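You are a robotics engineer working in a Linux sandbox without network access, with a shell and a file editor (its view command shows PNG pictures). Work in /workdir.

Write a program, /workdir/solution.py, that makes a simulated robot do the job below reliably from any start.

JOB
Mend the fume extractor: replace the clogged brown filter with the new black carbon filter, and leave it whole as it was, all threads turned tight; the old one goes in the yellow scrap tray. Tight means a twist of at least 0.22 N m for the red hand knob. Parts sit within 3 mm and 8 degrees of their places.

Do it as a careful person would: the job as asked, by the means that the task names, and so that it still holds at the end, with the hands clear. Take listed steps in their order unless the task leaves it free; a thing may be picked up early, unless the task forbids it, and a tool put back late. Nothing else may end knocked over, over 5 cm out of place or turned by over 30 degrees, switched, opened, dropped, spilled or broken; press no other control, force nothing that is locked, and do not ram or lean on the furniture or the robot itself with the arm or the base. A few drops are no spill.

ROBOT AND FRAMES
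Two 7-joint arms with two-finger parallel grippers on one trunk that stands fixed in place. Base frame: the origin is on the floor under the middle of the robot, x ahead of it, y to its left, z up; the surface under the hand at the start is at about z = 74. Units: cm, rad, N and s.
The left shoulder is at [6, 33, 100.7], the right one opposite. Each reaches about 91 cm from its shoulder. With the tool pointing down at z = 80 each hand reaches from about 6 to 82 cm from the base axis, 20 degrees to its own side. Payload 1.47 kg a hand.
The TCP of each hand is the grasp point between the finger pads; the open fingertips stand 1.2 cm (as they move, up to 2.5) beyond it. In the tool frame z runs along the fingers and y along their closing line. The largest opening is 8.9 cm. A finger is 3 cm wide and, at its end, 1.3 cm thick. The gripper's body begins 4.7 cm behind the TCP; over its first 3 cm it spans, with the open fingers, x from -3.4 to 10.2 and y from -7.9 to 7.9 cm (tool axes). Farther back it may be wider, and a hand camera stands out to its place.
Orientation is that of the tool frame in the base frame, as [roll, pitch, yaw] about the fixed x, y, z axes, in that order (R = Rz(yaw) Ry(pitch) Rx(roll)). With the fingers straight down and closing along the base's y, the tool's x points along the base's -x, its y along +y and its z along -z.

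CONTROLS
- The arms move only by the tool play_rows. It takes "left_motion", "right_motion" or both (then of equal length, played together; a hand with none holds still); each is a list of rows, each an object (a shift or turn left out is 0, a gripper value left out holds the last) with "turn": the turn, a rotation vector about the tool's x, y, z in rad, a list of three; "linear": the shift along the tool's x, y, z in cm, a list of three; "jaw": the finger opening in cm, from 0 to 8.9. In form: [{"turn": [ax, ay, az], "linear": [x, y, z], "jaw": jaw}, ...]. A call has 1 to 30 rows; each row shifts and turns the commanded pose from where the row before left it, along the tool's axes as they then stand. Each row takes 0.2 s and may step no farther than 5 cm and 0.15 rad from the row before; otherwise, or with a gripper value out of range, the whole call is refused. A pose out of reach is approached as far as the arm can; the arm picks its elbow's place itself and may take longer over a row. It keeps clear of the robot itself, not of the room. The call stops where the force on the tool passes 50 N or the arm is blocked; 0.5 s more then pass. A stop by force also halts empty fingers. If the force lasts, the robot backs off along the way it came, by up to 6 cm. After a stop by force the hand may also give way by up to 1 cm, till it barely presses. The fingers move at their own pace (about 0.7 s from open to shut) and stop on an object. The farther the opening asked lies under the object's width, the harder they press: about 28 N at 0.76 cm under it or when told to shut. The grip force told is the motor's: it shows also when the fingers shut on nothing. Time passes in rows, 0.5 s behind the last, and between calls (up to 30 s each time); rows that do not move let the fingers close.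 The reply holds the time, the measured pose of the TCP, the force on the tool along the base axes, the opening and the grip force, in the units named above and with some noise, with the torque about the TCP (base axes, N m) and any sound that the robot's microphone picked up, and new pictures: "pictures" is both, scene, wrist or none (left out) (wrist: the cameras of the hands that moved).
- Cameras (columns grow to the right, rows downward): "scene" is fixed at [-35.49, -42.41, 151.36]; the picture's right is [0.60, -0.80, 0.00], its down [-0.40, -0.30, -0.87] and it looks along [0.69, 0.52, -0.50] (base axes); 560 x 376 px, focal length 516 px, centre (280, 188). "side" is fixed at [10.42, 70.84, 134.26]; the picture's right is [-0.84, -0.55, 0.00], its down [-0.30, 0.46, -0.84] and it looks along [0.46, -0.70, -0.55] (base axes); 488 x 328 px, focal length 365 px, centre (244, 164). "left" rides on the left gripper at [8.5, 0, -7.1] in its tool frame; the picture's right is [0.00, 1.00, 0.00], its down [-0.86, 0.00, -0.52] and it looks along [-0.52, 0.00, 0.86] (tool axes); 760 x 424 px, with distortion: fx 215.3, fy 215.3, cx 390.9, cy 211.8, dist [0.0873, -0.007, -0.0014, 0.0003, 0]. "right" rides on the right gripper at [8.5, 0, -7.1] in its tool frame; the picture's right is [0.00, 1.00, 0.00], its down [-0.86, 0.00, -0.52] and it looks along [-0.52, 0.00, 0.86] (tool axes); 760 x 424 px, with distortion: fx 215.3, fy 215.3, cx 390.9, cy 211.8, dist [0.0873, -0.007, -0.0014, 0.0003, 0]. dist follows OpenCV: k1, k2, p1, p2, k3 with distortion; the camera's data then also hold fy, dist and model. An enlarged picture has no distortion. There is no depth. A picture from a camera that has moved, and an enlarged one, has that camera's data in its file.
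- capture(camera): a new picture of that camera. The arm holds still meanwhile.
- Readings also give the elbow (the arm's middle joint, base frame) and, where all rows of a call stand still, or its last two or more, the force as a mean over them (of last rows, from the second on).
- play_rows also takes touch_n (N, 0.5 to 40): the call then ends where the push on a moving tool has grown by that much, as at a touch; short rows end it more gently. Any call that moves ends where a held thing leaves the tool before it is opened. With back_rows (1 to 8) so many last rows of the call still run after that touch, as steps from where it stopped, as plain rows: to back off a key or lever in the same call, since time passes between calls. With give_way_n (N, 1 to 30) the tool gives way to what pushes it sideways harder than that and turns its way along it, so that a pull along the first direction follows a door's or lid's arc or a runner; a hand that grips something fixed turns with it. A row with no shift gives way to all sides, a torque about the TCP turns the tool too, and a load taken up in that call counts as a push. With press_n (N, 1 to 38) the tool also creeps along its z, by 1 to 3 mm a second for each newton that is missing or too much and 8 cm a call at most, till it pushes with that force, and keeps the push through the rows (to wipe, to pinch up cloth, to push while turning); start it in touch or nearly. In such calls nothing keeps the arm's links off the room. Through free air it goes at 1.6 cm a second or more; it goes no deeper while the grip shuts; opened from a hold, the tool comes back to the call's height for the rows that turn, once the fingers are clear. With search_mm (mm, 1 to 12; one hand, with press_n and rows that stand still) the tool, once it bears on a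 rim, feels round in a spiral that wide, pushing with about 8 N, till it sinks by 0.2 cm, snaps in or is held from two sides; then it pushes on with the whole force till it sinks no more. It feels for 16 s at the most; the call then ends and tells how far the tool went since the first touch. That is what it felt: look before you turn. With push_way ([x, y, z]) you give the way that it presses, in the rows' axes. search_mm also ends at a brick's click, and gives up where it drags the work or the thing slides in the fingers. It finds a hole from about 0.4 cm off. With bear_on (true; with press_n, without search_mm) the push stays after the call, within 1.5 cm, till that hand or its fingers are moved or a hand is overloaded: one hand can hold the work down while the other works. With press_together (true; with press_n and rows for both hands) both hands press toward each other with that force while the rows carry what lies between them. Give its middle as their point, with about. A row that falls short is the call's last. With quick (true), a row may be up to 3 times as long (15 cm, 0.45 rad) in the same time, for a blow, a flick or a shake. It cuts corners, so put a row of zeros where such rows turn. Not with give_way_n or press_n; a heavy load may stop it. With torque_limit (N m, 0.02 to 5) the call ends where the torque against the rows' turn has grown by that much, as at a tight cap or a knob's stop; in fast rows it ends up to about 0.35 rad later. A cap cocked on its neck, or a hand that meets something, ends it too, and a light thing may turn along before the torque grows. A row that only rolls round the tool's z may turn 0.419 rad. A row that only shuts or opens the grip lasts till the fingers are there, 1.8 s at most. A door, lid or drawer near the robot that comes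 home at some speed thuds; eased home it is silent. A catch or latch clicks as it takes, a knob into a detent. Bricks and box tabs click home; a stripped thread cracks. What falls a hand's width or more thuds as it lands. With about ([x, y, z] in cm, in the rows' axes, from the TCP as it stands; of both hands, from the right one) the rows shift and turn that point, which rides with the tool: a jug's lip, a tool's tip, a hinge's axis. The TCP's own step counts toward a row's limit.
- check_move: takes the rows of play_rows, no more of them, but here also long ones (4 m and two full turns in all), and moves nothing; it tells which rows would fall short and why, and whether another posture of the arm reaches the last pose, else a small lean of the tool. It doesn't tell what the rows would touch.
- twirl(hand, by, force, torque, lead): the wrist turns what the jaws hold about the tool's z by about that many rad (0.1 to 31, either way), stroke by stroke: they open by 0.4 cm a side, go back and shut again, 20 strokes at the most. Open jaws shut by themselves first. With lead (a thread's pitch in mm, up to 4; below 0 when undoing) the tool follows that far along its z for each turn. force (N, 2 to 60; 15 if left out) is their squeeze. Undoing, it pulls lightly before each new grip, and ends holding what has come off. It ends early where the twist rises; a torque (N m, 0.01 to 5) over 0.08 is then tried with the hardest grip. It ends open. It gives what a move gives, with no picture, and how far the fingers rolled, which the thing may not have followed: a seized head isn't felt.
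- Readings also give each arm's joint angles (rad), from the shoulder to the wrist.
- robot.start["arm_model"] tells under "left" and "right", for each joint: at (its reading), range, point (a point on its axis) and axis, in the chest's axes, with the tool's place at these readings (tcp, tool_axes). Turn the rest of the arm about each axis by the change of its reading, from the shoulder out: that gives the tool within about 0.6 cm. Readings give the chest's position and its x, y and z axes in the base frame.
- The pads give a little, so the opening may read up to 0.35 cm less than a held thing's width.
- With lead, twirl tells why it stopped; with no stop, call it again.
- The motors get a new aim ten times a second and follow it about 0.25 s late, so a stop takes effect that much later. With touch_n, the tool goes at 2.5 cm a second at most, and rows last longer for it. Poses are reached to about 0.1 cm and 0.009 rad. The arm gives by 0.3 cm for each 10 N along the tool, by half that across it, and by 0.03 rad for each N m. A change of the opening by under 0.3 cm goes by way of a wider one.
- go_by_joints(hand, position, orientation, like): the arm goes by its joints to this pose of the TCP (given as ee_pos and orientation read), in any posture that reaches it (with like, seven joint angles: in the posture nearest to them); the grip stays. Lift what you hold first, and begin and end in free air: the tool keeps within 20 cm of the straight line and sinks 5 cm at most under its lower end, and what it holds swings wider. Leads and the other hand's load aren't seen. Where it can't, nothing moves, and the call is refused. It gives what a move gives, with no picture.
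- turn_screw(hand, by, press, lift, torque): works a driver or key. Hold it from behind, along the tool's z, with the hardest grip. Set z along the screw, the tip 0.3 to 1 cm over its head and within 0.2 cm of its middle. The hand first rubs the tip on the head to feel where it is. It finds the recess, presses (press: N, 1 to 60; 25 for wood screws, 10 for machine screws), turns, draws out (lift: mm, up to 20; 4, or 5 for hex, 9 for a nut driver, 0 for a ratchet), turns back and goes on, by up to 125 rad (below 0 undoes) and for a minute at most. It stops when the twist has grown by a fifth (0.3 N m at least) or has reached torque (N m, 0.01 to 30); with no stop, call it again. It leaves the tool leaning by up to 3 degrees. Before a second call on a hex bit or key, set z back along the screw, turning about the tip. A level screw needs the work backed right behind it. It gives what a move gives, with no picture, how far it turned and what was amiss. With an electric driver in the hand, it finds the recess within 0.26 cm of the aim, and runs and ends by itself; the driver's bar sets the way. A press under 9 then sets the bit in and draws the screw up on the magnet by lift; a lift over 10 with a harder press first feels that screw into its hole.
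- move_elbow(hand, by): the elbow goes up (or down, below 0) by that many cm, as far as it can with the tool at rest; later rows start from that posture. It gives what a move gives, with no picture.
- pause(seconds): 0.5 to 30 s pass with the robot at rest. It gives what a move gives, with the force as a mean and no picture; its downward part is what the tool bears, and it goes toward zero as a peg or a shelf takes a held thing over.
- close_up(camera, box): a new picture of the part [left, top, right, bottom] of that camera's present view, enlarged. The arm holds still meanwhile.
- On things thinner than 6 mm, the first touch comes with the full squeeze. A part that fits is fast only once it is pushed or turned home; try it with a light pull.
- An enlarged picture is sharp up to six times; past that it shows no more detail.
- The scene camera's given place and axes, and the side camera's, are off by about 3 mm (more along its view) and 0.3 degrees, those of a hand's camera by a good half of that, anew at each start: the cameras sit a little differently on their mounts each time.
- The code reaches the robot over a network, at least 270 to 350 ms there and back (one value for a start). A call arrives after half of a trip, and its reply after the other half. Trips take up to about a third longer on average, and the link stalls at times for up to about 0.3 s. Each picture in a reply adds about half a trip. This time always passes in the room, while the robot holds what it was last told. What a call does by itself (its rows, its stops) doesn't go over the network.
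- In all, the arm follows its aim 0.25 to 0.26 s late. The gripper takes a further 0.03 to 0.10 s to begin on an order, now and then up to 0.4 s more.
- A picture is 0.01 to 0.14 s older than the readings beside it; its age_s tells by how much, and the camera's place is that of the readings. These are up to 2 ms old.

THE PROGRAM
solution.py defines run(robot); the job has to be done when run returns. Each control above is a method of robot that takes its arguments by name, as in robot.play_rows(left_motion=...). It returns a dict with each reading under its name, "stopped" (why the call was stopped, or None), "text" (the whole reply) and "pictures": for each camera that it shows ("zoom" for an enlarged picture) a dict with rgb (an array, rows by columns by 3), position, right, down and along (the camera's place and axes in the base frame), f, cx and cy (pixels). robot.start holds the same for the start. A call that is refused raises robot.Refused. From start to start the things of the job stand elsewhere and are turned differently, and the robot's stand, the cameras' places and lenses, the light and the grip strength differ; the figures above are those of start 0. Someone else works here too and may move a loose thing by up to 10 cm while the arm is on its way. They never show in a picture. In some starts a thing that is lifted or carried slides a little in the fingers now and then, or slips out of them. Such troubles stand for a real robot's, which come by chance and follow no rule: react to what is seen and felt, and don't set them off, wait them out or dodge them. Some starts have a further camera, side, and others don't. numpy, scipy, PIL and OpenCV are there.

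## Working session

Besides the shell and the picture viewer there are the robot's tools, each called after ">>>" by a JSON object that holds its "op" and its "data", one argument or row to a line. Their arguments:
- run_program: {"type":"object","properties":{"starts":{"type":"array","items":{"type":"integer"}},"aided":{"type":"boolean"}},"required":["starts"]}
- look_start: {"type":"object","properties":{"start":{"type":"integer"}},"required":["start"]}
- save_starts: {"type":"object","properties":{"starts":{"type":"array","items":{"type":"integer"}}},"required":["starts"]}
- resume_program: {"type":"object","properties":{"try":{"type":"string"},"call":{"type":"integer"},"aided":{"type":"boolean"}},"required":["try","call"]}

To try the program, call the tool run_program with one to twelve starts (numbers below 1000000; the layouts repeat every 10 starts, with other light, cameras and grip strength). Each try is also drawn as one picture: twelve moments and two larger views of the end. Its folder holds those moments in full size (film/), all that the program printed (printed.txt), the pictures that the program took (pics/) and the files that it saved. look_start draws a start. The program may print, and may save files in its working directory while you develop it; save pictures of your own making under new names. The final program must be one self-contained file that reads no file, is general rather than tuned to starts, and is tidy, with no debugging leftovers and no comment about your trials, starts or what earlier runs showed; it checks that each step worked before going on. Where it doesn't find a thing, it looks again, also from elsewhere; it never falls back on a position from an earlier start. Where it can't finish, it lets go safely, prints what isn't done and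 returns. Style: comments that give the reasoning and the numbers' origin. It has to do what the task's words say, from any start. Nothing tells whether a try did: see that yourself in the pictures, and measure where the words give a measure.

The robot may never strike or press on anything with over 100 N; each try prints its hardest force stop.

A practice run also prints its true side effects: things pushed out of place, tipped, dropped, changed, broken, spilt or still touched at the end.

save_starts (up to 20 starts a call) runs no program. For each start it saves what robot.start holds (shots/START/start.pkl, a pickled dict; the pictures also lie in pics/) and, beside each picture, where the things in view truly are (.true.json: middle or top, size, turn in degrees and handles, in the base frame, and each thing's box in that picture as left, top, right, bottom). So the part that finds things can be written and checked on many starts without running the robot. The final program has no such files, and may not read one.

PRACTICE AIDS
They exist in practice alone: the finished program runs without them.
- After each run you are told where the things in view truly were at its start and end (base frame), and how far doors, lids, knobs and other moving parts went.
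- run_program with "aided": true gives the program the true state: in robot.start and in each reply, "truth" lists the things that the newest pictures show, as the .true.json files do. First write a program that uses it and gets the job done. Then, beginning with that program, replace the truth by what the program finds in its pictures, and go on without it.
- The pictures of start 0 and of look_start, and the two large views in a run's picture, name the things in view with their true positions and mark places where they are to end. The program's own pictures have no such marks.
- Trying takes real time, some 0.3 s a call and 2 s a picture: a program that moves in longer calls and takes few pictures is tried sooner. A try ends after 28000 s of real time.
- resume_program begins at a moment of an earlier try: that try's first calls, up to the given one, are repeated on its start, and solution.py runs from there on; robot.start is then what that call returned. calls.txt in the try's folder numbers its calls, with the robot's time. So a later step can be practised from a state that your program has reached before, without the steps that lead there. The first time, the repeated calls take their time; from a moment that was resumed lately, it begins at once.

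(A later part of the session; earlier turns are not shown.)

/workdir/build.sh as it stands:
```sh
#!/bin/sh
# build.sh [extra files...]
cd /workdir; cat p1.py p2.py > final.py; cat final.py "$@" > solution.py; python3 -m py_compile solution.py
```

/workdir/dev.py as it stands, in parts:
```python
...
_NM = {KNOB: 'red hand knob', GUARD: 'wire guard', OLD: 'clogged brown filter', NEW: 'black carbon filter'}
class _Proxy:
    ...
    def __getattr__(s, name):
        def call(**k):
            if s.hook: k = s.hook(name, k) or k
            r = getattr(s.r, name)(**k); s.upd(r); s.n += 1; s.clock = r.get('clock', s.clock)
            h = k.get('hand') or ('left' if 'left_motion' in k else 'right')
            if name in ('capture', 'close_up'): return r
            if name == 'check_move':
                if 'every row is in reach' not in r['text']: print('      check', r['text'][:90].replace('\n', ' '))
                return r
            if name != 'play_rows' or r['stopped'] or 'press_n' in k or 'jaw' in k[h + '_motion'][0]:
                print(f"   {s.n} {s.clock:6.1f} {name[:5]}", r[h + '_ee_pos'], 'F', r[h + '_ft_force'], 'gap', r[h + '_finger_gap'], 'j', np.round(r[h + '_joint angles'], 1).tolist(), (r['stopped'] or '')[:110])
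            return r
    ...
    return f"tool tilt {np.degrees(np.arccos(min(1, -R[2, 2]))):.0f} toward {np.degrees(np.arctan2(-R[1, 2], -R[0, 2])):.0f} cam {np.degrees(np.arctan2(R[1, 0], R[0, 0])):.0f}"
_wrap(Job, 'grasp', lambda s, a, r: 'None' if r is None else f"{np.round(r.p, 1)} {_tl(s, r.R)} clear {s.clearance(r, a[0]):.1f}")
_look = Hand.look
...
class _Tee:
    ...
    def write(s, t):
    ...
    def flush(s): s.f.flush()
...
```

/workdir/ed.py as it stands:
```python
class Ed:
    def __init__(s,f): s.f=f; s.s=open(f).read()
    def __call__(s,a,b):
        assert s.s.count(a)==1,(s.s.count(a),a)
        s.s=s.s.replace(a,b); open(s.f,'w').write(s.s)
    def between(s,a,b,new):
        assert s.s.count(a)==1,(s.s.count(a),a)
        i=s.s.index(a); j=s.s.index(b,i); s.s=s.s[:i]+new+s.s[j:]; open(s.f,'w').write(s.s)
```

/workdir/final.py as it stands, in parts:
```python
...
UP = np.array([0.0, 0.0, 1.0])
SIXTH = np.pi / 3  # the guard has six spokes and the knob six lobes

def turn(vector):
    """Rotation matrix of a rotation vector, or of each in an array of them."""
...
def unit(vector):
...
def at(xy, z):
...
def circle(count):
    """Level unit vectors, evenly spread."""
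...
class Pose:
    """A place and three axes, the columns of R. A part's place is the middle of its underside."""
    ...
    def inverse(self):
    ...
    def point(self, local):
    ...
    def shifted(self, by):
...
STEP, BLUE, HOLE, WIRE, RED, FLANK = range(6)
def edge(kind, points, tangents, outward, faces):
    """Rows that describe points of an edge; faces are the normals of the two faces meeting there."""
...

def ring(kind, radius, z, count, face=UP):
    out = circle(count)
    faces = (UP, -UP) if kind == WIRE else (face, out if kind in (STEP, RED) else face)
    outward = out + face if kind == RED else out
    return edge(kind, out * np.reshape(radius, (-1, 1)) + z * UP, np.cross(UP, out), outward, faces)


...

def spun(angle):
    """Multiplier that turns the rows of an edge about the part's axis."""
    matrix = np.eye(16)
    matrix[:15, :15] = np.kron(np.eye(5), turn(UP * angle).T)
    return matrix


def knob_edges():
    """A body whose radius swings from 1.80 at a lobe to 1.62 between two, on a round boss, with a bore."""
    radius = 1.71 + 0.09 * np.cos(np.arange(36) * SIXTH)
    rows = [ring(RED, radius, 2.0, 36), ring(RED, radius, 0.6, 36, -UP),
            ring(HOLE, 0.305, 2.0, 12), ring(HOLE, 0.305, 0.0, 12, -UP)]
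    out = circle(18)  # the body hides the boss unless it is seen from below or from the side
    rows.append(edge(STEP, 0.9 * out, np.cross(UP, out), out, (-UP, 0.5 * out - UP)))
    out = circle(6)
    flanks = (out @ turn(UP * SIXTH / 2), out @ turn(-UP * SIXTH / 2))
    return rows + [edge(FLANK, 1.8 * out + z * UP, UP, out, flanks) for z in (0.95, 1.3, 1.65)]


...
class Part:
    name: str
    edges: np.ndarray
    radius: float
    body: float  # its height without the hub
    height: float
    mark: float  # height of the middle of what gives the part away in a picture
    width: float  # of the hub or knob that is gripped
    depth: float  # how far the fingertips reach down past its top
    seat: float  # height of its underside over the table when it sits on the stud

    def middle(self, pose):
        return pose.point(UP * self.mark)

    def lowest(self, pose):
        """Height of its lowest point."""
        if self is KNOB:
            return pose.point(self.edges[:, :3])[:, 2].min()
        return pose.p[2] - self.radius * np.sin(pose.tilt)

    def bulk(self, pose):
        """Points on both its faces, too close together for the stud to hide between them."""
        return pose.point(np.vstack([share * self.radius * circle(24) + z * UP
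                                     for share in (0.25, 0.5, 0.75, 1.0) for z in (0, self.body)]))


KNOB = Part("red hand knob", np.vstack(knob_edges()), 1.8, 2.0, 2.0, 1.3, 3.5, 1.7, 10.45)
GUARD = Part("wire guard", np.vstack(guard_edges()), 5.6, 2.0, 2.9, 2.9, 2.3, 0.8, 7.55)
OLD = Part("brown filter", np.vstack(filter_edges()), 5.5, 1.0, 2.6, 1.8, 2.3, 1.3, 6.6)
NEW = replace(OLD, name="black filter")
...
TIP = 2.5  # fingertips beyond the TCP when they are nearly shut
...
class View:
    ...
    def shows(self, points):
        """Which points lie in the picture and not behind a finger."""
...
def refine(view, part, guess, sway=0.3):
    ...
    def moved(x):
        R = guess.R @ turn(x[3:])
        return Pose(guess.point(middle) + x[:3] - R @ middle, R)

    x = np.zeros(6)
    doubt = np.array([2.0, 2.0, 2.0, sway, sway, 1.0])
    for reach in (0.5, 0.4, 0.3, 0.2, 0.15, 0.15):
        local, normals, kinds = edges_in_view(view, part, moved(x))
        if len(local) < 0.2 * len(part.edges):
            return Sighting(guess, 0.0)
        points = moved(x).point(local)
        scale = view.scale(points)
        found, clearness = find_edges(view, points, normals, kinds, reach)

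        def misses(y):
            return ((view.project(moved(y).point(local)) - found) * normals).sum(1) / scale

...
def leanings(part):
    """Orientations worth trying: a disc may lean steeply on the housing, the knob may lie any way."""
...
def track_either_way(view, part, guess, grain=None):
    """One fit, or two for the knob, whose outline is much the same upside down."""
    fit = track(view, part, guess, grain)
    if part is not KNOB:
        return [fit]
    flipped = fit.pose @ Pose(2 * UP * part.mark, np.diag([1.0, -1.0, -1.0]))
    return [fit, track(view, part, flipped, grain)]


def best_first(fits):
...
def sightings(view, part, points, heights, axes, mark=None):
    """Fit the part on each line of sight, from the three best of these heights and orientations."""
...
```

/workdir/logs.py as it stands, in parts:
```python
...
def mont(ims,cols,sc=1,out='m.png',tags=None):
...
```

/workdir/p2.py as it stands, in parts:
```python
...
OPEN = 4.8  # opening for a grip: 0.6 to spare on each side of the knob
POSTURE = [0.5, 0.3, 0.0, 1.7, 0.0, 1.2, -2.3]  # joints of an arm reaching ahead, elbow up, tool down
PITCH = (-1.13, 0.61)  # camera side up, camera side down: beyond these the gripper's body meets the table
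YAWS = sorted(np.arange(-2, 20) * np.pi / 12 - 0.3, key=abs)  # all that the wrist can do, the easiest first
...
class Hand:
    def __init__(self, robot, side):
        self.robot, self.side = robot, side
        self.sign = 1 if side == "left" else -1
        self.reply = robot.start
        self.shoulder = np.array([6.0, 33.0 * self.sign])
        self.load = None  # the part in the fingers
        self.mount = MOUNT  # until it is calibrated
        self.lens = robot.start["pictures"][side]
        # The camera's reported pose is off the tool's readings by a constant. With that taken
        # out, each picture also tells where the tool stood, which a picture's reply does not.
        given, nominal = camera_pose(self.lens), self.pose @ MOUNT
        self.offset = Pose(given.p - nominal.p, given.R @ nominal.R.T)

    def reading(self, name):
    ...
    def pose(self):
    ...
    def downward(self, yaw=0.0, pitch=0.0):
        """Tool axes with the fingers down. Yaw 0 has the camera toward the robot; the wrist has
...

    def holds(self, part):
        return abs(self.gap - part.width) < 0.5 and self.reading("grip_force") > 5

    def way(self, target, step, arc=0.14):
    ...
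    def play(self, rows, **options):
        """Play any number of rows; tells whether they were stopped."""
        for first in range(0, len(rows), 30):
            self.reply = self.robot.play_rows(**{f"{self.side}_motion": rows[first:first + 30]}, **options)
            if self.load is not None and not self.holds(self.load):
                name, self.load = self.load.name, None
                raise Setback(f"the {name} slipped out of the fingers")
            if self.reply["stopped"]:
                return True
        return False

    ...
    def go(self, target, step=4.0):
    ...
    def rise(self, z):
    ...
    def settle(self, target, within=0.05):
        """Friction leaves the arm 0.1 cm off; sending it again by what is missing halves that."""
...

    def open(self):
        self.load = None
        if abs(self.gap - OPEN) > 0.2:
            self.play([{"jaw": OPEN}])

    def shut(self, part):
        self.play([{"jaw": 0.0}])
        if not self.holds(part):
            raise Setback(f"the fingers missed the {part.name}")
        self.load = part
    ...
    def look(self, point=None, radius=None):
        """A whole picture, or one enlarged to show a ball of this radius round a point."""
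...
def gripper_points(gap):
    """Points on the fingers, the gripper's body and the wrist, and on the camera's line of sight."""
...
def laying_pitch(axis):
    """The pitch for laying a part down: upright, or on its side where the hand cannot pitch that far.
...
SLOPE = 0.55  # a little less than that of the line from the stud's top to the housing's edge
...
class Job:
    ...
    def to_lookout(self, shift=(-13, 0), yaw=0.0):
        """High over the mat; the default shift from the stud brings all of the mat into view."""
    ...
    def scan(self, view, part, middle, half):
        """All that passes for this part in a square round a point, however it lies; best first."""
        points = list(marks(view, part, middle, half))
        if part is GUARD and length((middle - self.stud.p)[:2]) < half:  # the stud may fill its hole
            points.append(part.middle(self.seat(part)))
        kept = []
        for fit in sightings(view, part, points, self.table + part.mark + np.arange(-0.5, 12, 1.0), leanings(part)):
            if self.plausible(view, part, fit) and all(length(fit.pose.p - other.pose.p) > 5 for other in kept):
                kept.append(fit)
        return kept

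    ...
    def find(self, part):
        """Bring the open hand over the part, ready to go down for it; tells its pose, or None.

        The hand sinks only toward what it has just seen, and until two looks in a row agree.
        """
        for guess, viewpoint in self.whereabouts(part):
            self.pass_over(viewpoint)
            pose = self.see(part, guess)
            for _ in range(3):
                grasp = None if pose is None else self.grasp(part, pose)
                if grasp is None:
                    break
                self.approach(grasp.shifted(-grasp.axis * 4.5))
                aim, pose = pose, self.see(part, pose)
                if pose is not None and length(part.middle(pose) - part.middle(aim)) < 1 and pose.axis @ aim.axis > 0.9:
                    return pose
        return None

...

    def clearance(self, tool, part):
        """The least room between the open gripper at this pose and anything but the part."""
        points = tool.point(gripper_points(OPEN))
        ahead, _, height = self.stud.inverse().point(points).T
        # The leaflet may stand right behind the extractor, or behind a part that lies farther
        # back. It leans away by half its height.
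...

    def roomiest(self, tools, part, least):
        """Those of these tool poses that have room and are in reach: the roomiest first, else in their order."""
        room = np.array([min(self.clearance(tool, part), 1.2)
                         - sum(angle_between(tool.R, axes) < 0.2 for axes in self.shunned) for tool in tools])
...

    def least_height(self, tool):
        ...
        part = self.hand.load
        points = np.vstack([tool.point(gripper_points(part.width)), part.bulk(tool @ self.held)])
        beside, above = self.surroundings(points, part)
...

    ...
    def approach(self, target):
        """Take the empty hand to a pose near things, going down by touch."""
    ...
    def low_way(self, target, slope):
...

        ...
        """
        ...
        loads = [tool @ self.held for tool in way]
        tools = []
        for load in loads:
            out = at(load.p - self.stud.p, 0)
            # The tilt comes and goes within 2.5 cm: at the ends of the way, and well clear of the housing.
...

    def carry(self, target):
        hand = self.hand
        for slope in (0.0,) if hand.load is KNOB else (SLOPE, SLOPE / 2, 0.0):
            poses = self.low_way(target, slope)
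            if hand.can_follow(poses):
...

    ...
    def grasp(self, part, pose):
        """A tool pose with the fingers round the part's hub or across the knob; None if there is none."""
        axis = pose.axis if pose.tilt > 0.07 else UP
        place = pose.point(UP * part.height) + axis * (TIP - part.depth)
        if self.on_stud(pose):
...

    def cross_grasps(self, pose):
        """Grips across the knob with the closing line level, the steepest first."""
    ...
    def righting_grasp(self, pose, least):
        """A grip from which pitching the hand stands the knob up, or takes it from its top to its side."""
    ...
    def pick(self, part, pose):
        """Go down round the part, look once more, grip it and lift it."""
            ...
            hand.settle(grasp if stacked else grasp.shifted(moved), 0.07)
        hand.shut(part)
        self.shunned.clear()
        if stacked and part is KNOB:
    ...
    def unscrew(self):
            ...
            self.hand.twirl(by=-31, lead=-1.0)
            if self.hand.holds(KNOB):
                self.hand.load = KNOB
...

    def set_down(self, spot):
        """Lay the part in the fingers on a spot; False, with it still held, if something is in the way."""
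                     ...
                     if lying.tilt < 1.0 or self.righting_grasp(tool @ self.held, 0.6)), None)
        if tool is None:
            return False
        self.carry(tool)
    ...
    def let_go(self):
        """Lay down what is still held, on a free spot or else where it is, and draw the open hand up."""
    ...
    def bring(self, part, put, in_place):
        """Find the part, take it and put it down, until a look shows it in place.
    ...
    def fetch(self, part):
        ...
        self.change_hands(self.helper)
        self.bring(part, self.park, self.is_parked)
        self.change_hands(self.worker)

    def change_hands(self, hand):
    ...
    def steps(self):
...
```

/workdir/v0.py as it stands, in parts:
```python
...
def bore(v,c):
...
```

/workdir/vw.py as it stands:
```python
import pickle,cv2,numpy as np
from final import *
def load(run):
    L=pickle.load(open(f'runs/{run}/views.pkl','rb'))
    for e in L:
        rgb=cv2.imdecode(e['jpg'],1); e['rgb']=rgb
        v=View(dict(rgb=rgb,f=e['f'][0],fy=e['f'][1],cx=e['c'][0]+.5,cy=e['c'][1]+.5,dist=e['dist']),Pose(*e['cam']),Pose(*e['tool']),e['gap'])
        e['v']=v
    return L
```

```bash
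cd /workdir && awk '/DROP brown/{c++} c>=1' runs/017_start44/trace.txt | cut -c1-190 | grep -v "survey\|let_go\|scan \|check " | sed -n 8,60p
```

```text
   468  859.5 go_by [58.59, -0.2, 104.04] F [-0.2, -0.8, -0.4] gap 4.78 j [1.1, 0.8, -1.2, 1.0, 0.7, 1.7, 0.4] 
471  863.6 see brown filter [63.52  9.77 77.22] tilt 19.0 spin -55  TRUE [63.5, 9.8, 77.0] 19 -115.0
493  863.6 grasp None
495  880.5 bring brown filter
   496  881.9 play_ [30.02, 44.97, 111.98] F [0.1, -0.5, 0.6] gap 4.77 j [0.4, -0.8, -0.5, 2.2, -0.4, 1.7, -2.8] 
500  889.7 see brown filter [63.28  9.94 77.26] tilt 19.1 spin -53  TRUE [63.5, 9.8, 77.0] 19 -115.0
501  889.7 grasp [64.1  9.9 79.6] tool tilt 19 toward -0 cam -164 clear 1.2
504  897.1 see brown filter [63.34  9.92 77.25] tilt 19.1 spin -53  TRUE [63.5, 9.8, 77.0] 19 -115.0
504  897.1 pick brown filter
505  897.1 grasp [64.2  9.9 79.6] tool tilt 19 toward -0 cam -164 clear 1.2
   510  905.7 play_ [64.16, 9.91, 79.65] F [0.0, -0.1, 1.2] gap 2.39 j [0.3, 1.1, 0.1, 0.9, 0.0, 1.5, -2.5] 
512  907.1 check_grip held [0.03 0.09 3.89] [63.24 10.12 79.11] tilt 19.0 spin -52  TRUE [63.4, 10.1, 78.9] 19 -116.0
512  907.1 park
Trying again: there is no free place for the brown filter.
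512  907.1 park
   513  910.0 play_ [64.2, 9.93, 79.64] F [0.4, 0.8, 0.1] gap 2.39 j [0.3, 1.1, 0.1, 0.9, 0.0, 1.5, -2.5] stopped in row 6 (left hand): the force on the tool changed by as much as was asked;
   514  911.4 play_ [64.2, 9.93, 79.64] F [-0.2, 0.6, -0.5] gap 4.8 j [0.3, 1.1, 0.1, 0.9, 0.0, 1.5, -2.5] 
522  922.4 see brown filter [63.32 10.09 77.27] tilt 18.9 spin -51  TRUE [63.5, 10.0, 77.0] 19 -116.0
523  922.4 grasp [64.1 10.1 79.6] tool tilt 19 toward -0 cam -149 clear 1.1
526  929.8 see brown filter [63.36 10.01 77.25] tilt 18.9 spin -50  TRUE [63.5, 10.0, 77.0] 19 -116.0
526  929.8 pick brown filter
527  929.8 grasp [64.2 10.  79.6] tool tilt 19 toward -0 cam -149 clear 1.1
   532  938.5 play_ [64.15, 9.98, 79.56] F [0.1, -0.1, 0.5] gap 2.3 j [0.3, 1.1, 0.1, 0.9, 0.0, 1.5, -2.3] 
534  939.9 check_grip held [-0.03  0.09  3.82] [63.35 10.01 79.15] tilt 18.9 spin -50  TRUE [63.5, 10.1, 78.9] 19 -116.0
534  939.9 park
Trying again: there is no free place for the brown filter.
534  939.9 park
   535  942.7 play_ [64.22, 9.9, 79.57] F [0.5, 0.0, -0.8] gap 2.3 j [0.3, 1.1, 0.1, 0.9, 0.0, 1.5, -2.3] stopped in row 6 (left hand): the force on the tool changed by as much as was asked;
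   536  943.9 play_ [64.22, 9.9, 79.56] F [0.9, -0.2, -0.1] gap 4.81 j [0.3, 1.1, 0.1, 0.9, 0.0, 1.5, -2.3] 
544  955.4 see brown filter [63.29 10.12 77.25] tilt 18.8 spin -49  TRUE [63.5, 10.0, 77.0] 19 -116.0
545  955.4 grasp [64.1 10.1 79.6] tool tilt 19 toward -0 cam -164 clear 1.3
548  962.7 see brown filter [63.39 10.1  77.25] tilt 18.8 spin -49  TRUE [63.5, 10.0, 77.0] 19 -116.0
548  962.7 pick brown filter
549  962.7 grasp [64.2 10.1 79.6] tool tilt 19 toward -0 cam -164 clear 1.3
   553  969.7 play_ [64.22, 10.05, 79.62] F [-0.3, -0.6, 0.2] gap 2.39 j [0.3, 1.1, 0.2, 0.9, -0.0, 1.5, -2.5] 
555  971.1 check_grip held [0.01 0.1  3.89] [63.35 10.08 79.21] tilt 18.8 spin -49  TRUE [63.5, 10.1, 79.0] 19 -115.0
555  971.1 park
Trying again: there is no free place for the brown filter.
555  971.1 park
   556  973.9 play_ [64.28, 9.98, 79.62] F [0.6, 0.2, 0.2] gap 2.39 j [0.3, 1.1, 0.2, 0.9, -0.0, 1.5, -2.5] stopped in row 6 (left hand): the force on the tool changed by as much as was aske
   557  975.4 play_ [64.19, 9.95, 79.6] F [-0.3, -0.3, 0.7] gap 4.81 j [0.3, 1.1, 0.2, 0.9, -0.0, 1.5, -2.5] 
565  986.2 see brown filter [63.31 10.1  77.24] tilt 18.7 spin -49  TRUE [63.6, 10.0, 77.0] 19 -115.0
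566  986.2 grasp [64.1 10.1 79.6] tool tilt 19 toward -0 cam -149 clear 1.1
569  993.6 see brown filter [63.41 10.02 77.24] tilt 18.7 spin -49  TRUE [63.6, 10.0, 77.0] 19 -115.0
569  993.6 pick brown filter
570  993.6 grasp [64.2 10.  79.6] tool tilt 19 toward -0 cam -149 clear 1.1
   575 1002.1 play_ [64.22, 10.08, 79.52] F [0.1, 0.2, 0.3] gap 2.32 j [0.3, 1.1, 0.1, 0.9, 0.0, 1.5, -2.3] 
577 1003.6 check_grip held [0.08 0.1  3.82] [63.26 10.16 79.3 ] tilt 18.7 spin -49  TRUE [63.4, 10.2, 79.1] 19 -115.0
577 1003.6 park
Trying again: there is no free place for the brown filter.
577 1003.6 park
   578 1006.4 play_ [64.16, 10.0, 79.55] F [0.0, -0.4, 0.8] gap 2.32 j [0.3, 1.1, 0.1, 0.9, 0.0, 1.5, -2.3] stopped in row 6 (left hand): the force on the tool changed by as much as was aske
   579 1007.6 play_ [64.16, 10.0, 79.54] F [-0.1, -1.0, 0.9] gap 4.78 j [0.3, 1.1, 0.1, 0.9, 0.0, 1.5, -2.3] 
```

View /workdir/start0/pics/000_scene.png

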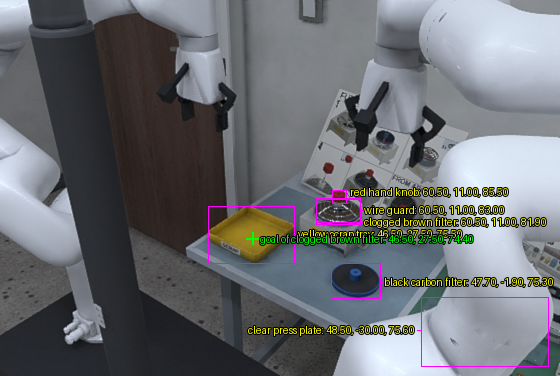

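```bash
cd /workdir && cat > t10.py <<'E'
import vw, logs
from final import *
ims=[];tags=[]
for run,nm in (('016_start50','black carbon filter'),('016_start36','black carbon filter'),('017_start37','wire guard'),('017_start38','wire guard'),('015_start51','wire guard')):
    L=vw.load(run); c=[e for e in L if nm in e['T'] and e['T'][nm]['tilt']>100]
    if 'filter' in nm: c=c[-3:]
    else: c=[c[0]]+[e for e in c if e['by']=='see'][1:3]
    for e in c: ims.append(e['rgb']); tags.append(f"{run} {e['n']} {e['by']}")
logs.mont(ims,3,0.62,tags=tags)
E
python3 t10.py
```

```text
(no output)
```

View /workdir/m.png

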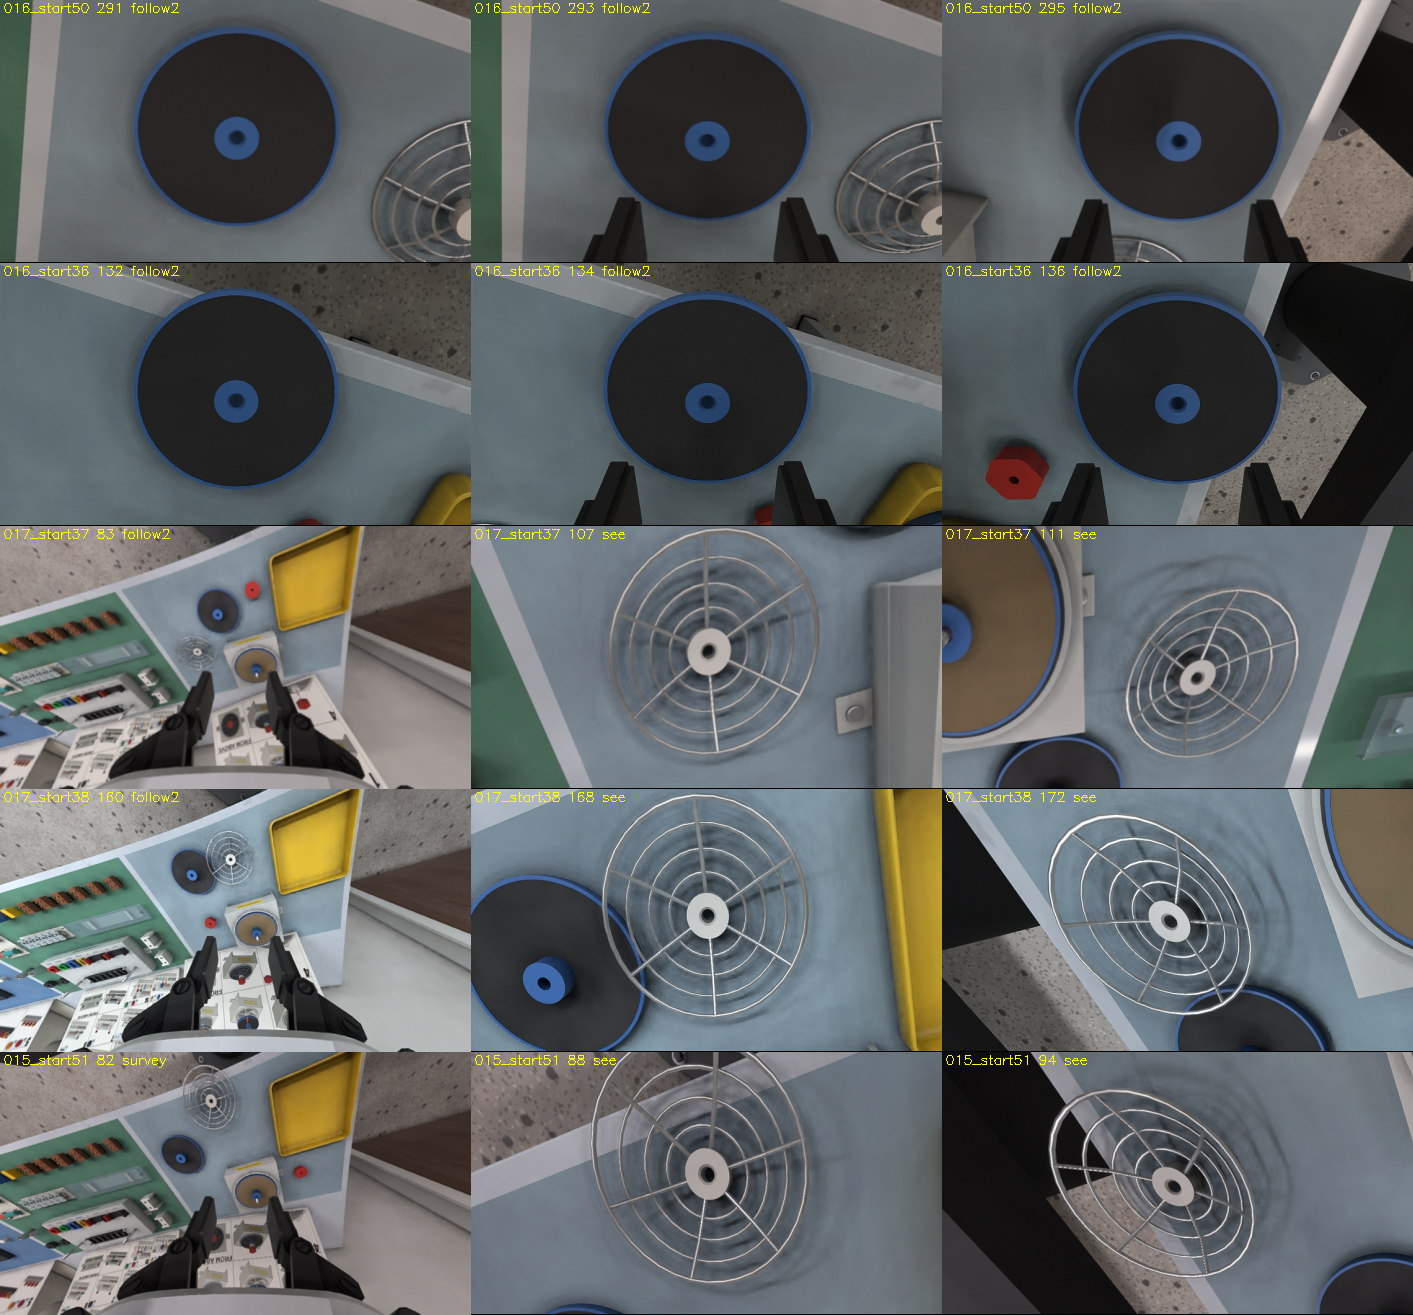

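```bash
cd /workdir && cat > e.py <<'E'
from ed import Ed
e=Ed('p1.py')
e.between('def ring(kind','def spun(angle)','''def ring(kind, radius, z, count, face=UP, corner=0.0):
    """A round edge on a face; corner is 1 where a side wall meets it squarely and 0 where it is flush."""
    out = circle(count)
    faces = (UP, -UP) if kind == WIRE else (face, corner * out + (1 - corner) * face)
    outward = out + face if kind == RED else out
    return edge(kind, out * np.reshape(radius, (-1, 1)) + z * UP, np.cross(UP, out), outward, faces)


def hub_edges(top, bottom):
    return [ring(STEP, 1.2, top, 24, UP, 1), ring(HOLE, 0.36, top, 12),
            ring(STEP, 1.2, bottom, 24, -UP), ring(HOLE, 0.36, bottom, 12, -UP)]


def filter_edges():
    """A disc with a blue rim 0.25 wide, and a blue hub with a bore."""
    return [ring(BLUE, 5.25, 1.0, 60), ring(BLUE, 5.25, 0.0, 60, -UP)] + hub_edges(2.6, 0.0)


def guard_edges():
    """A dome of four wire rings and six spokes, and a hub with a bore."""
    dome = [(2.2, 1.9), (3.3, 1.65), (4.4, 1.05), (5.4, 0.12)]
    rows = hub_edges(2.9, 1.65) + [ring(WIRE, radius, z, 24) @ spun(np.pi / 24) for radius, z in dome]
    out = circle(6)
    for (r0, z0), (r1, z1) in zip(dome, dome[1:]):
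        middle = out * (r0 + r1) / 2 + UP * (z0 + z1) / 2
        rows.append(edge(WIRE, middle, unit(out * (r1 - r0) + UP * (z1 - z0)), np.cross(UP, out), (UP, -UP)))
    return rows


''')
e('''    rows = [ring(RED, radius, 2.0, 36), ring(RED, radius, 0.6, 36, -UP),
            ring(HOLE, 0.305, 2.0, 12), ring(HOLE, 0.305, 0.0, 12, -UP)]
    out = circle(18)  # the body hides the boss unless it is seen from below or from the side
    rows.append(edge(STEP, 0.9 * out, np.cross(UP, out), out, (-UP, 0.5 * out - UP)))
''','''    rows = [ring(RED, radius, 2.0, 36, UP, 1), ring(RED, radius, 0.6, 36, -UP, 1),
            ring(HOLE, 0.305, 2.0, 12), ring(HOLE, 0.305, 0.0, 12, -UP),
            ring(STEP, 0.9, 0.0, 18, -UP, 1 / 3)]  # the body hides the boss unless it is seen from low down
''')
e('''    seat: float  # height of its underside over the table when it sits on the stud
''','''    seat: float  # height of its underside over the table when it sits on the stud
    recess: float = 0.0  # height of the hub's lower face
''')
e('''        if self is KNOB:
            return pose.point(self.edges[:, :3])[:, 2].min()
        return pose.p[2] - self.radius * np.sin(pose.tilt)
''','''        return pose.point(self.edges[:, :3])[:, 2].min()

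    def overturned(self, pose):
        """Whether it is a disc with its hub underneath, out of the fingers' reach."""
        return self is not KNOB and pose.axis[2] < 0
''')
e('2.3, 0.8, 7.55)','2.3, 0.8, 7.55, 1.65)')
e("if len(local) < 0.2 * len(part.edges):","if len(local) < 20:")
e('''SIXTH = np.pi / 3''','''OVER = np.diag([1.0, -1.0, -1.0])  # half a turn about x
SIXTH = np.pi / 3''')
e("Pose(2 * UP * part.mark, np.diag([1.0, -1.0, -1.0]))","Pose(2 * UP * part.mark, OVER)")

e=Ed('p2.py')
e('''POSTURE = [''','''NARROW = 1.8  # opening for the guard's rim: the lower finger must fit between it and the table
POSTURE = [''')
e('''        self.load = None  # the part in the fingers
''','''        self.load = None  # the part in the fingers
        self.width = 0.0  # of that part, where it is gripped
''')
e('''    def holds(self, part):
        return abs(self.gap - part.width) < 0.5 and self.reading("grip_force") > 5
''','''    def grips(self):
        return abs(self.gap - self.width) < 0.5 and self.reading("grip_force") > 5
''')
e("if self.load is not None and not self.holds(self.load):",'''if self.load is not None and (not self.grips() or "left the tool" in (self.reply["stopped"] or "")):''')
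e('''    def open(self):
        self.load = None
        if abs(self.gap - OPEN) > 0.2:
            self.play([{"jaw": OPEN}])

    def shut(self, part):
        self.play([{"jaw": 0.0}])
        if not self.holds(part):
''','''    def open(self, gap=OPEN):
        self.load = None
        if abs(self.gap - gap) > 0.2:
            self.play([{"jaw": gap}])

    def shut(self, part, width):
        self.width = width
        self.play([{"jaw": 0.0}])
        if not self.grips():
''')
e("if self.hand.holds(KNOB):","if self.hand.grips():")
e('''        kept = []
        for fit in sightings(view, part, points, self.table + part.mark + np.arange(-0.5, 12, 1.0), leanings(part)):
''','''        heights = self.table + np.arange(-0.5, 12, 1.0)
        fits = sightings(view, part, points, heights + part.mark, leanings(part))
        if part is not KNOB:
            fits += sightings(view, part, points, heights + part.height - part.recess, leanings(part) @ OVER, part.recess)
        kept = []
        for fit in best_first(fits):
''')
e('''    def clearance(self, tool, part):
        """The least room between the open gripper at this pose and anything but the part."""
        points = tool.point(gripper_points(OPEN))
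''','''    def clearance(self, tool, part, gap):
        """The least room between the open gripper at this pose and anything but the part."""
        points = tool.point(gripper_points(gap))
''')
e("def roomiest(self, tools, part, least):","def roomiest(self, tools, part, least, gap=OPEN):")
e("min(self.clearance(tool, part), 1.2)","min(self.clearance(tool, part, gap), 1.2)")
e("gripper_points(part.width)","gripper_points(self.hand.width)")
e('''        axis = pose.axis if pose.tilt > 0.07 else UP
''','''        if part.overturned(pose):
            return next(self.roomiest(self.rim_grasps(pose), part, -0.5, NARROW), None)
        axis = pose.axis if pose.tilt > 0.07 else UP
''')
e('''    def cross_grasps(self, pose):''','''    def rim_grasps(self, pose):
        """Grips on the outer two rings of the overturned guard, along its wall; those from the shoulder's side first."""
        tools = []
        for out in circle(24):
            wall = unit(0.93 * UP - out)
            for across in (np.cross(UP, out), np.cross(out, UP)):
                axes = np.column_stack([across, np.cross(wall, across), wall])
                tools.append(pose @ Pose(5.4 * out + 0.12 * UP + wall * (1.9 - TIP), axes))
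        return sorted(tools, key=lambda tool: -tool.axis[:2] @ unit(pose.p[:2] - self.hand.shoulder))

    def cross_grasps(self, pose):''')
e('''        self.approach(grasp.shifted(-grasp.axis * 4.5))
        hand.settle(grasp.shifted(-grasp.axis * 2.5), 0.15)
''','''        self.approach(grasp.shifted(-grasp.axis * 4.5))
        hand.open(NARROW if part.overturned(pose) else OPEN)
        hand.settle(grasp.shifted(-grasp.axis * 2.5), 0.15)
''')
e("        hand.shut(part)\n","        hand.shut(part, 0.3 if part.overturned(pose) else part.width)\n")
e('''        for slope in (0.0,) if hand.load is KNOB else (SLOPE, SLOPE / 2, 0.0):''','''        for slope in (0.0,) if hand.load is KNOB or self.by_rim() else (SLOPE, SLOPE / 2, 0.0):''')
e.between('''        tools = []
        for yaw in YAWS:
            tool = Pose(np.zeros(3), hand.downward(yaw, laying_pitch''','''        if tool is None:
            return False''','''        tools = [self.laying_pose(spot, yaw) for yaw in YAWS]
        # A knob that can only be laid on its side must be left room to be righted from there.
        tool = next((tool for tool in self.roomiest(tools, part, 0.0) if part is not KNOB
                     or (tool @ self.held).tilt < 1.0 or self.righting_grasp(tool @ self.held, 0.6)), None)
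''')
e('''    def set_down(self, spot):''','''    def by_rim(self):
        return self.hand.width < self.hand.load.width

    def laying_pose(self, spot, yaw):
        """The tool pose for letting go so that the part comes to lie on a spot.

        Held by the rim, the guard is stood on its far edge with the hand slanting by 1.25. It then
        leans 1.07 from upright, and its weight brings it down on its feet from anywhere up to 1.35.
        """
        part = self.hand.load
        if self.by_rim():
            tool = Pose(np.zeros(3), self.hand.downward(yaw) @ turn([-1.25 * np.sign(self.held.axis[1]), 0, 0]))
            spot = spot + part.radius * unit(at(tool.axis, 0))
        else:
            tool = Pose(np.zeros(3), self.hand.downward(yaw, laying_pitch(self.held.axis)))
        lying = tool @ self.held
        return tool.shifted(spot - at(part.middle(lying), part.lowest(lying)))

    def set_down(self, spot):''')
e('''        self.bring(part, self.park, self.is_parked)
        self.change_hands(self.worker)''','''        self.bring(part, *((self.scrap, self.is_scrapped) if part is OLD else (self.park, self.is_parked)))
        self.change_hands(self.worker)''')
e=Ed('dev.py')
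e("s.clearance(r, a[0]):.1f","s.clearance(r, a[0], NARROW if a[0].overturned(a[1]) else OPEN):.1f")
e("""                if 'every row is in reach' not in r['text']: print('      check', r['text'][:90].replace('\\n', ' '))
""","""                if 'every row is in reach' not in r['text']: print('      check', r['text'][:110].replace('\\n', ' '))
""")
E
python3 e.py && ./build.sh && cat > t12.py <<'E'
import vw, time
from final import *
for sgn in (1,-1):
    a=np.array([0,sgn*0.73,0.68]); R=np.diag([-1.,1,-1])@turn([-1.25*sgn,0,0]); print(np.arccos((R@a)[2]), (np.diag([-1.,1,-1])@turn([1.25*sgn,0,0])@a)[2])
for run,part,nm in (('016_start50',NEW,'black carbon filter'),('016_start36',NEW,'black carbon filter'),('017_start37',GUARD,'wire guard'),('017_start38',GUARD,'wire guard'),('015_start51',GUARD,'wire guard'),('015_start44',GUARD,'wire guard')):
    L=vw.load(run); c=[e for e in L if nm in e['T'] and e['T'][nm]['tilt']>100]
    job=Job(None); k=L[20]['T']['clogged brown filter']['centre']; job.stud=Pose(at(k,74))
    for e in c[:7]:
        t=e['T'][nm]; t0=time.time()
        if not e['v'].shows(np.array(t['centre'])): continue
        fits=job.scan(e['v'],part,np.array(t['centre']),10 if e['by']=='see' else 30)
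        print(run,e['n'],e['by'],t['centre'],'|',[(round(f.quality,2),np.round(f.pose.point(UP*part.height/2),1).tolist(),round(np.degrees(f.pose.tilt))) for f in fits],round(time.time()-t0,1))
E
python3 t12.py
```

```text
1.072033368643276 -0.9071779785583608
1.072033368643276 -0.9071779785583608
016_start50 288 follow2 [42.4, -4.1, 75.3] | [(0.9, [42.4, -4.2, 74.9], 178)] 3.4
016_start50 289 follow2 [42.4, -4.1, 75.3] | [(0.83, [42.5, -4.1, 75.3], 179)] 1.4
016_start50 291 follow2 [42.4, -4.1, 75.3] | [(0.64, [42.6, -3.9, 75.5], 14)] 1.1
016_start50 293 follow2 [42.4, -4.1, 75.3] | [] 1.1
016_start50 295 follow2 [42.4, -4.1, 75.3] | [(0.87, [42.5, -4.2, 75.3], 180)] 1.2
016_start36 129 follow2 [32.5, 0.1, 75.3] | [(0.91, [32.5, 0.0, 75.0], 178)] 3.2
016_start36 130 follow2 [32.5, 0.1, 75.3] | [(0.81, [32.5, 0.1, 75.3], 179)] 2.5
016_start36 132 follow2 [32.5, 0.1, 75.3] | [(0.86, [32.5, 0.1, 75.4], 180)] 2.1
016_start36 134 follow2 [32.5, 0.1, 75.3] | [] 1.0
016_start36 136 follow2 [32.5, 0.1, 75.3] | [] 1.0
017_start37 83 follow2 [54.3, -19.9, 75.5] | [] 14.7
017_start37 85 survey [54.3, -19.9, 75.5] | [] 14.4
017_start37 87 see [54.3, -19.9, 75.5] | [(0.87, [54.3, -20.1, 75.1], 179)] 3.6
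017_start37 89 whereabouts [54.3, -19.9, 75.5] | [] 14.8
017_start37 90 whereabouts [54.3, -19.9, 75.5] | [] 10.0
017_start37 91 whereabouts [54.3, -19.9, 75.5] | [] 11.3
017_start37 93 whereabouts [54.3, -19.9, 75.5] | [(0.82, [54.3, -20.0, 75.4], 179)] 15.2
017_start38 160 follow2 [42.6, -10.4, 75.5] | [(0.94, [42.6, -10.4, 75.2], 178)] 15.0
017_start38 162 survey [42.6, -10.4, 75.5] | [(0.98, [42.6, -10.4, 75.2], 178)] 14.8
017_start38 164 see [42.6, -10.4, 75.5] | [(0.89, [42.7, -10.4, 75.3], 180)] 10.5
017_start38 166 whereabouts [42.6, -10.4, 75.5] | [(0.95, [42.6, -10.4, 75.2], 178)] 13.6
017_start38 168 see [42.6, -10.4, 75.5] | [(0.96, [42.6, -10.4, 75.2], 177)] 8.3
017_start38 170 whereabouts [42.6, -10.4, 75.5] | [(0.92, [42.5, -10.4, 75.3], 180)] 12.9
017_start38 172 see [42.6, -10.4, 75.5] | [(0.84, [42.5, -10.4, 75.3], 180), (0.56, [42.4, -12.2, 82.7], 47)] 9.1
015_start51 82 survey [32.7, -8.1, 75.5] | [(0.89, [32.6, -8.1, 75.3], 180)] 12.9
015_start51 86 whereabouts [32.7, -8.1, 75.5] | [(0.93, [32.6, -8.1, 75.3], 179)] 13.7
015_start51 88 see [32.7, -8.1, 75.5] | [(0.9, [32.7, -8.1, 75.2], 179)] 11.2
015_start51 90 whereabouts [32.7, -8.1, 75.5] | [(0.88, [32.6, -8.1, 75.4], 180)] 16.4
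015_start51 91 whereabouts [32.7, -8.1, 75.5] | [(0.83, [32.5, -8.2, 75.3], 180), (0.63, [28.2, -35.6, 75.8], 174)] 11.9
015_start51 92 whereabouts [32.7, -8.1, 75.5] | [(0.91, [32.5, -8.2, 75.3], 179)] 11.3
015_start44 163 survey [47.8, -3.5, 75.5] | [(0.91, [47.8, -3.4, 75.4], 177)] 14.5
015_start44 165 see [47.8, -3.5, 75.5] | [(0.9, [47.9, -3.5, 75.3], 178)] 10.7
015_start44 167 whereabouts [47.8, -3.5, 75.5] | [(0.9, [47.8, -3.5, 75.5], 177)] 13.3
015_start44 168 whereabouts [47.8, -3.5, 75.5] | [(0.91, [47.8, -3.5, 75.4], 177)] 11.3
015_start44 169 whereabouts [47.8, -3.5, 75.5] | [(0.94, [47.8, -3.5, 75.4], 178)] 13.4
015_start44 171 whereabouts [47.8, -3.5, 75.5] | [(0.92, [47.7, -3.5, 75.4], 180)] 17.1
015_start44 172 whereabouts [47.8, -3.5, 75.5] | [(0.85, [47.7, -3.5, 75.4], 180)] 13.5
```

```bash
cd /workdir && cat > ex6.py <<'E'


def _experiment(P):
    seed = int(abs(P.start['left_ee_pos'][0] * 1000 + P.start['right_ee_pos'][1] * 100)) + _SEED; rng = np.random.default_rng(seed)
    job = Job(P); res = []; part = _PART
    for name, step in job.steps()[:3 if part is GUARD else 5]: step()
    try:
        for k in range(_N):
            try:
                job.let_go(); job.pick(part, job.find(part)); hand = job.hand
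                a = np.radians(rng.choice([rng.uniform(-180, -80), rng.uniform(-180, -80), rng.uniform(70, 100)])); u = np.array([np.cos(a), np.sin(a), 0])
                d = 6.6 / np.abs(u).max() + rng.uniform(0.2, 0.7)
                tool = Pose(job.stud.p + u * d + UP * rng.uniform(11, 12.5), (hand.pose @ job.held).R) @ job.held.inverse()
                hand.rise(job.table + 17.5); hand.go(Pose(at(tool.p, hand.pose.p[2]), tool.R)); hand.go(tool)
                hand.open()
            except Setback as e:
                print('setup', e)
            hand.play([{}] * 10)
            job.let_go(); job.to_lookout(); hand.look()
            t = P.T[_NM[part]]; c0 = P.clock
            line = f"{k} n{P.n} at {np.round(np.array(t['centre']) - job.stud.p, 0)} tilt {t['tilt']}"
            print('DROP', line); res.append(line)
            job.bring(part, job.park, job.is_parked)
            res[-1] += f" -> ok {P.clock - c0:.0f}s tilt {P.T[_NM[part]]['tilt']}"
    finally:
        open('res.txt', 'w').write('\n'.join(res) + '\n')
_SEED, _N, _PART = 0, 2, GUARD
E
./build.sh dev.py ex6.py
```

```text
(no output)
```

>>> {"op": "run_program", "data": {
  "starts": [30,37],
  "aided": true
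}}

```text
start 30: the program ran to its end; ended at 532 s after 172 calls; force stops 0; side effects: none; picture: runs/018_start30/film.png
truly, at the start (base frame, cm): black carbon filter middle [47.7, -1.9, 75.3], turned 130.0 degrees; wire guard middle [60.5, 11.0, 83.0], turned -90.0 degrees; red hand knob middle [60.5, 11.0, 85.5], turned -90.0 degrees; clogged brown filter middle [60.5, 11.0, 81.9], turned -90.0 degrees; fume scrap top [46.5, 27.5, 74.4], turned -90.0 degrees; yellow scrap tray middle [46.5, 27.5, 75.5], turned -90.0 degrees; brown probe block middle [39.7, -20.5, 75.2], turned -84.0 degrees; brown probe block middle [39.7, -25.3, 75.2], turned -90.0 degrees; brown probe block middle [39.7, -30.1, 75.2], turned -83.0 degrees; clear press plate middle [48.5, -30.0, 75.6], turned -90.0 degrees; white end stop middle [58.0, -23.0, 75.6], turned -90.0 degrees; brown probe block middle [39.7, -34.9, 75.2], turned -96.0 degrees
truly, at the end (base frame, cm): black carbon filter middle [47.7, -1.9, 75.3], turned 130.0 degrees; wire guard middle [42.1, 12.5, 75.4], turned 119.0 degrees; red hand knob middle [60.5, -2.5, 75.0], turned 150.0 degrees; clogged brown filter middle [60.5, 11.0, 81.9], turned -90.0 degrees; fume scrap top [46.5, 27.6, 74.4], turned -90.0 degrees; yellow scrap tray middle [46.5, 27.6, 75.5], turned -90.0 degrees; brown probe block middle [39.7, -20.5, 75.2], turned -84.0 degrees; brown probe block middle [39.7, -25.3, 75.2], turned -90.0 degrees; white end stop middle [58.0, -23.0, 75.6], turned -90.0 degrees; clear press plate middle [48.5, -30.0, 75.6], turned -90.0 degrees; brown probe block middle [39.7, -30.1, 75.2], turned -83.0 degrees; leaflet middle [82.0, 10.9, 87.3], turned -102.0 degrees; brown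 probe block middle [39.7, -44.5, 75.2], turned -92.0 degrees; white end stop middle [66.2, -24.0, 75.6], turned 90.0 degrees; brown probe block middle [39.7, -39.7, 75.2], turned -89.0 degrees; brown probe block middle [39.7, -34.9, 75.2], turned -96.0 degrees

start 37: the program ran to its end; ended at 799 s after 143 calls; force stops 0; side effects: fume guard on the floor; picture: runs/018_start37/film.png
truly, at the start (base frame, cm): black carbon filter middle [45.7, -9.6, 75.3], turned 133.0 degrees; wire guard middle [60.5, -4.0, 83.0], turned -90.0 degrees; red hand knob middle [60.5, -4.0, 85.5], turned -90.0 degrees; clogged brown filter middle [60.5, -4.0, 81.9], turned -90.0 degrees; fume scrap top [46.5, 12.5, 74.4], turned -90.0 degrees; brown probe block middle [39.7, -35.5, 75.2], turned -84.0 degrees; brown probe block middle [39.7, -40.3, 75.2], turned -90.0 degrees; yellow scrap tray middle [46.5, 12.5, 75.5], turned -90.0 degrees; white end stop middle [58.0, -38.0, 75.6], turned -90.0 degrees; clear press plate middle [48.5, -45.0, 75.6], turned -90.0 degrees; brown probe block middle [39.7, -45.1, 75.2], turned -83.0 degrees; brown probe block middle [39.7, -49.9, 75.2], turned -96.0 degrees; white end stop middle [66.2, -39.0, 75.6], turned 90.0 degrees; brown probe block middle [39.7, -54.7, 75.2], turned -89.0 degrees
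truly, at the end (base frame, cm): black carbon filter middle [45.7, -9.6, 75.3], turned 133.0 degrees; wire guard middle [54.5, 43.2, 1.5], turned -51.0 degrees; red hand knob middle [42.6, -0.1, 75.0], turned -150.0 degrees; clogged brown filter middle [60.5, -4.0, 81.9], turned -90.0 degrees; fume scrap top [46.5, 12.5, 74.4], turned -90.0 degrees; yellow scrap tray middle [46.5, 12.5, 75.5], turned -90.0 degrees; leaflet middle [87.3, -5.1, 87.3], turned -78.0 degrees; brown probe block middle [39.7, -45.1, 75.2], turned -83.0 degrees; brown probe block middle [39.7, -40.3, 75.2], turned -90.0 degrees; brown probe block middle [39.7, -49.9, 75.2], turned -96.0 degrees; brown probe block middle [39.7, -35.5, 75.2], turned -84.0 degrees; brown probe block middle [39.7, -54.7, 75.2], turned -89.0 degrees; brown probe block middle [39.7, -59.5, 75.2], turned -92.0 degrees; clear press plate middle [48.5, -45.0, 75.6], turned -90.0 degrees
EXC Unfinished('the wire guard is not to be found within reach of either hand')
```

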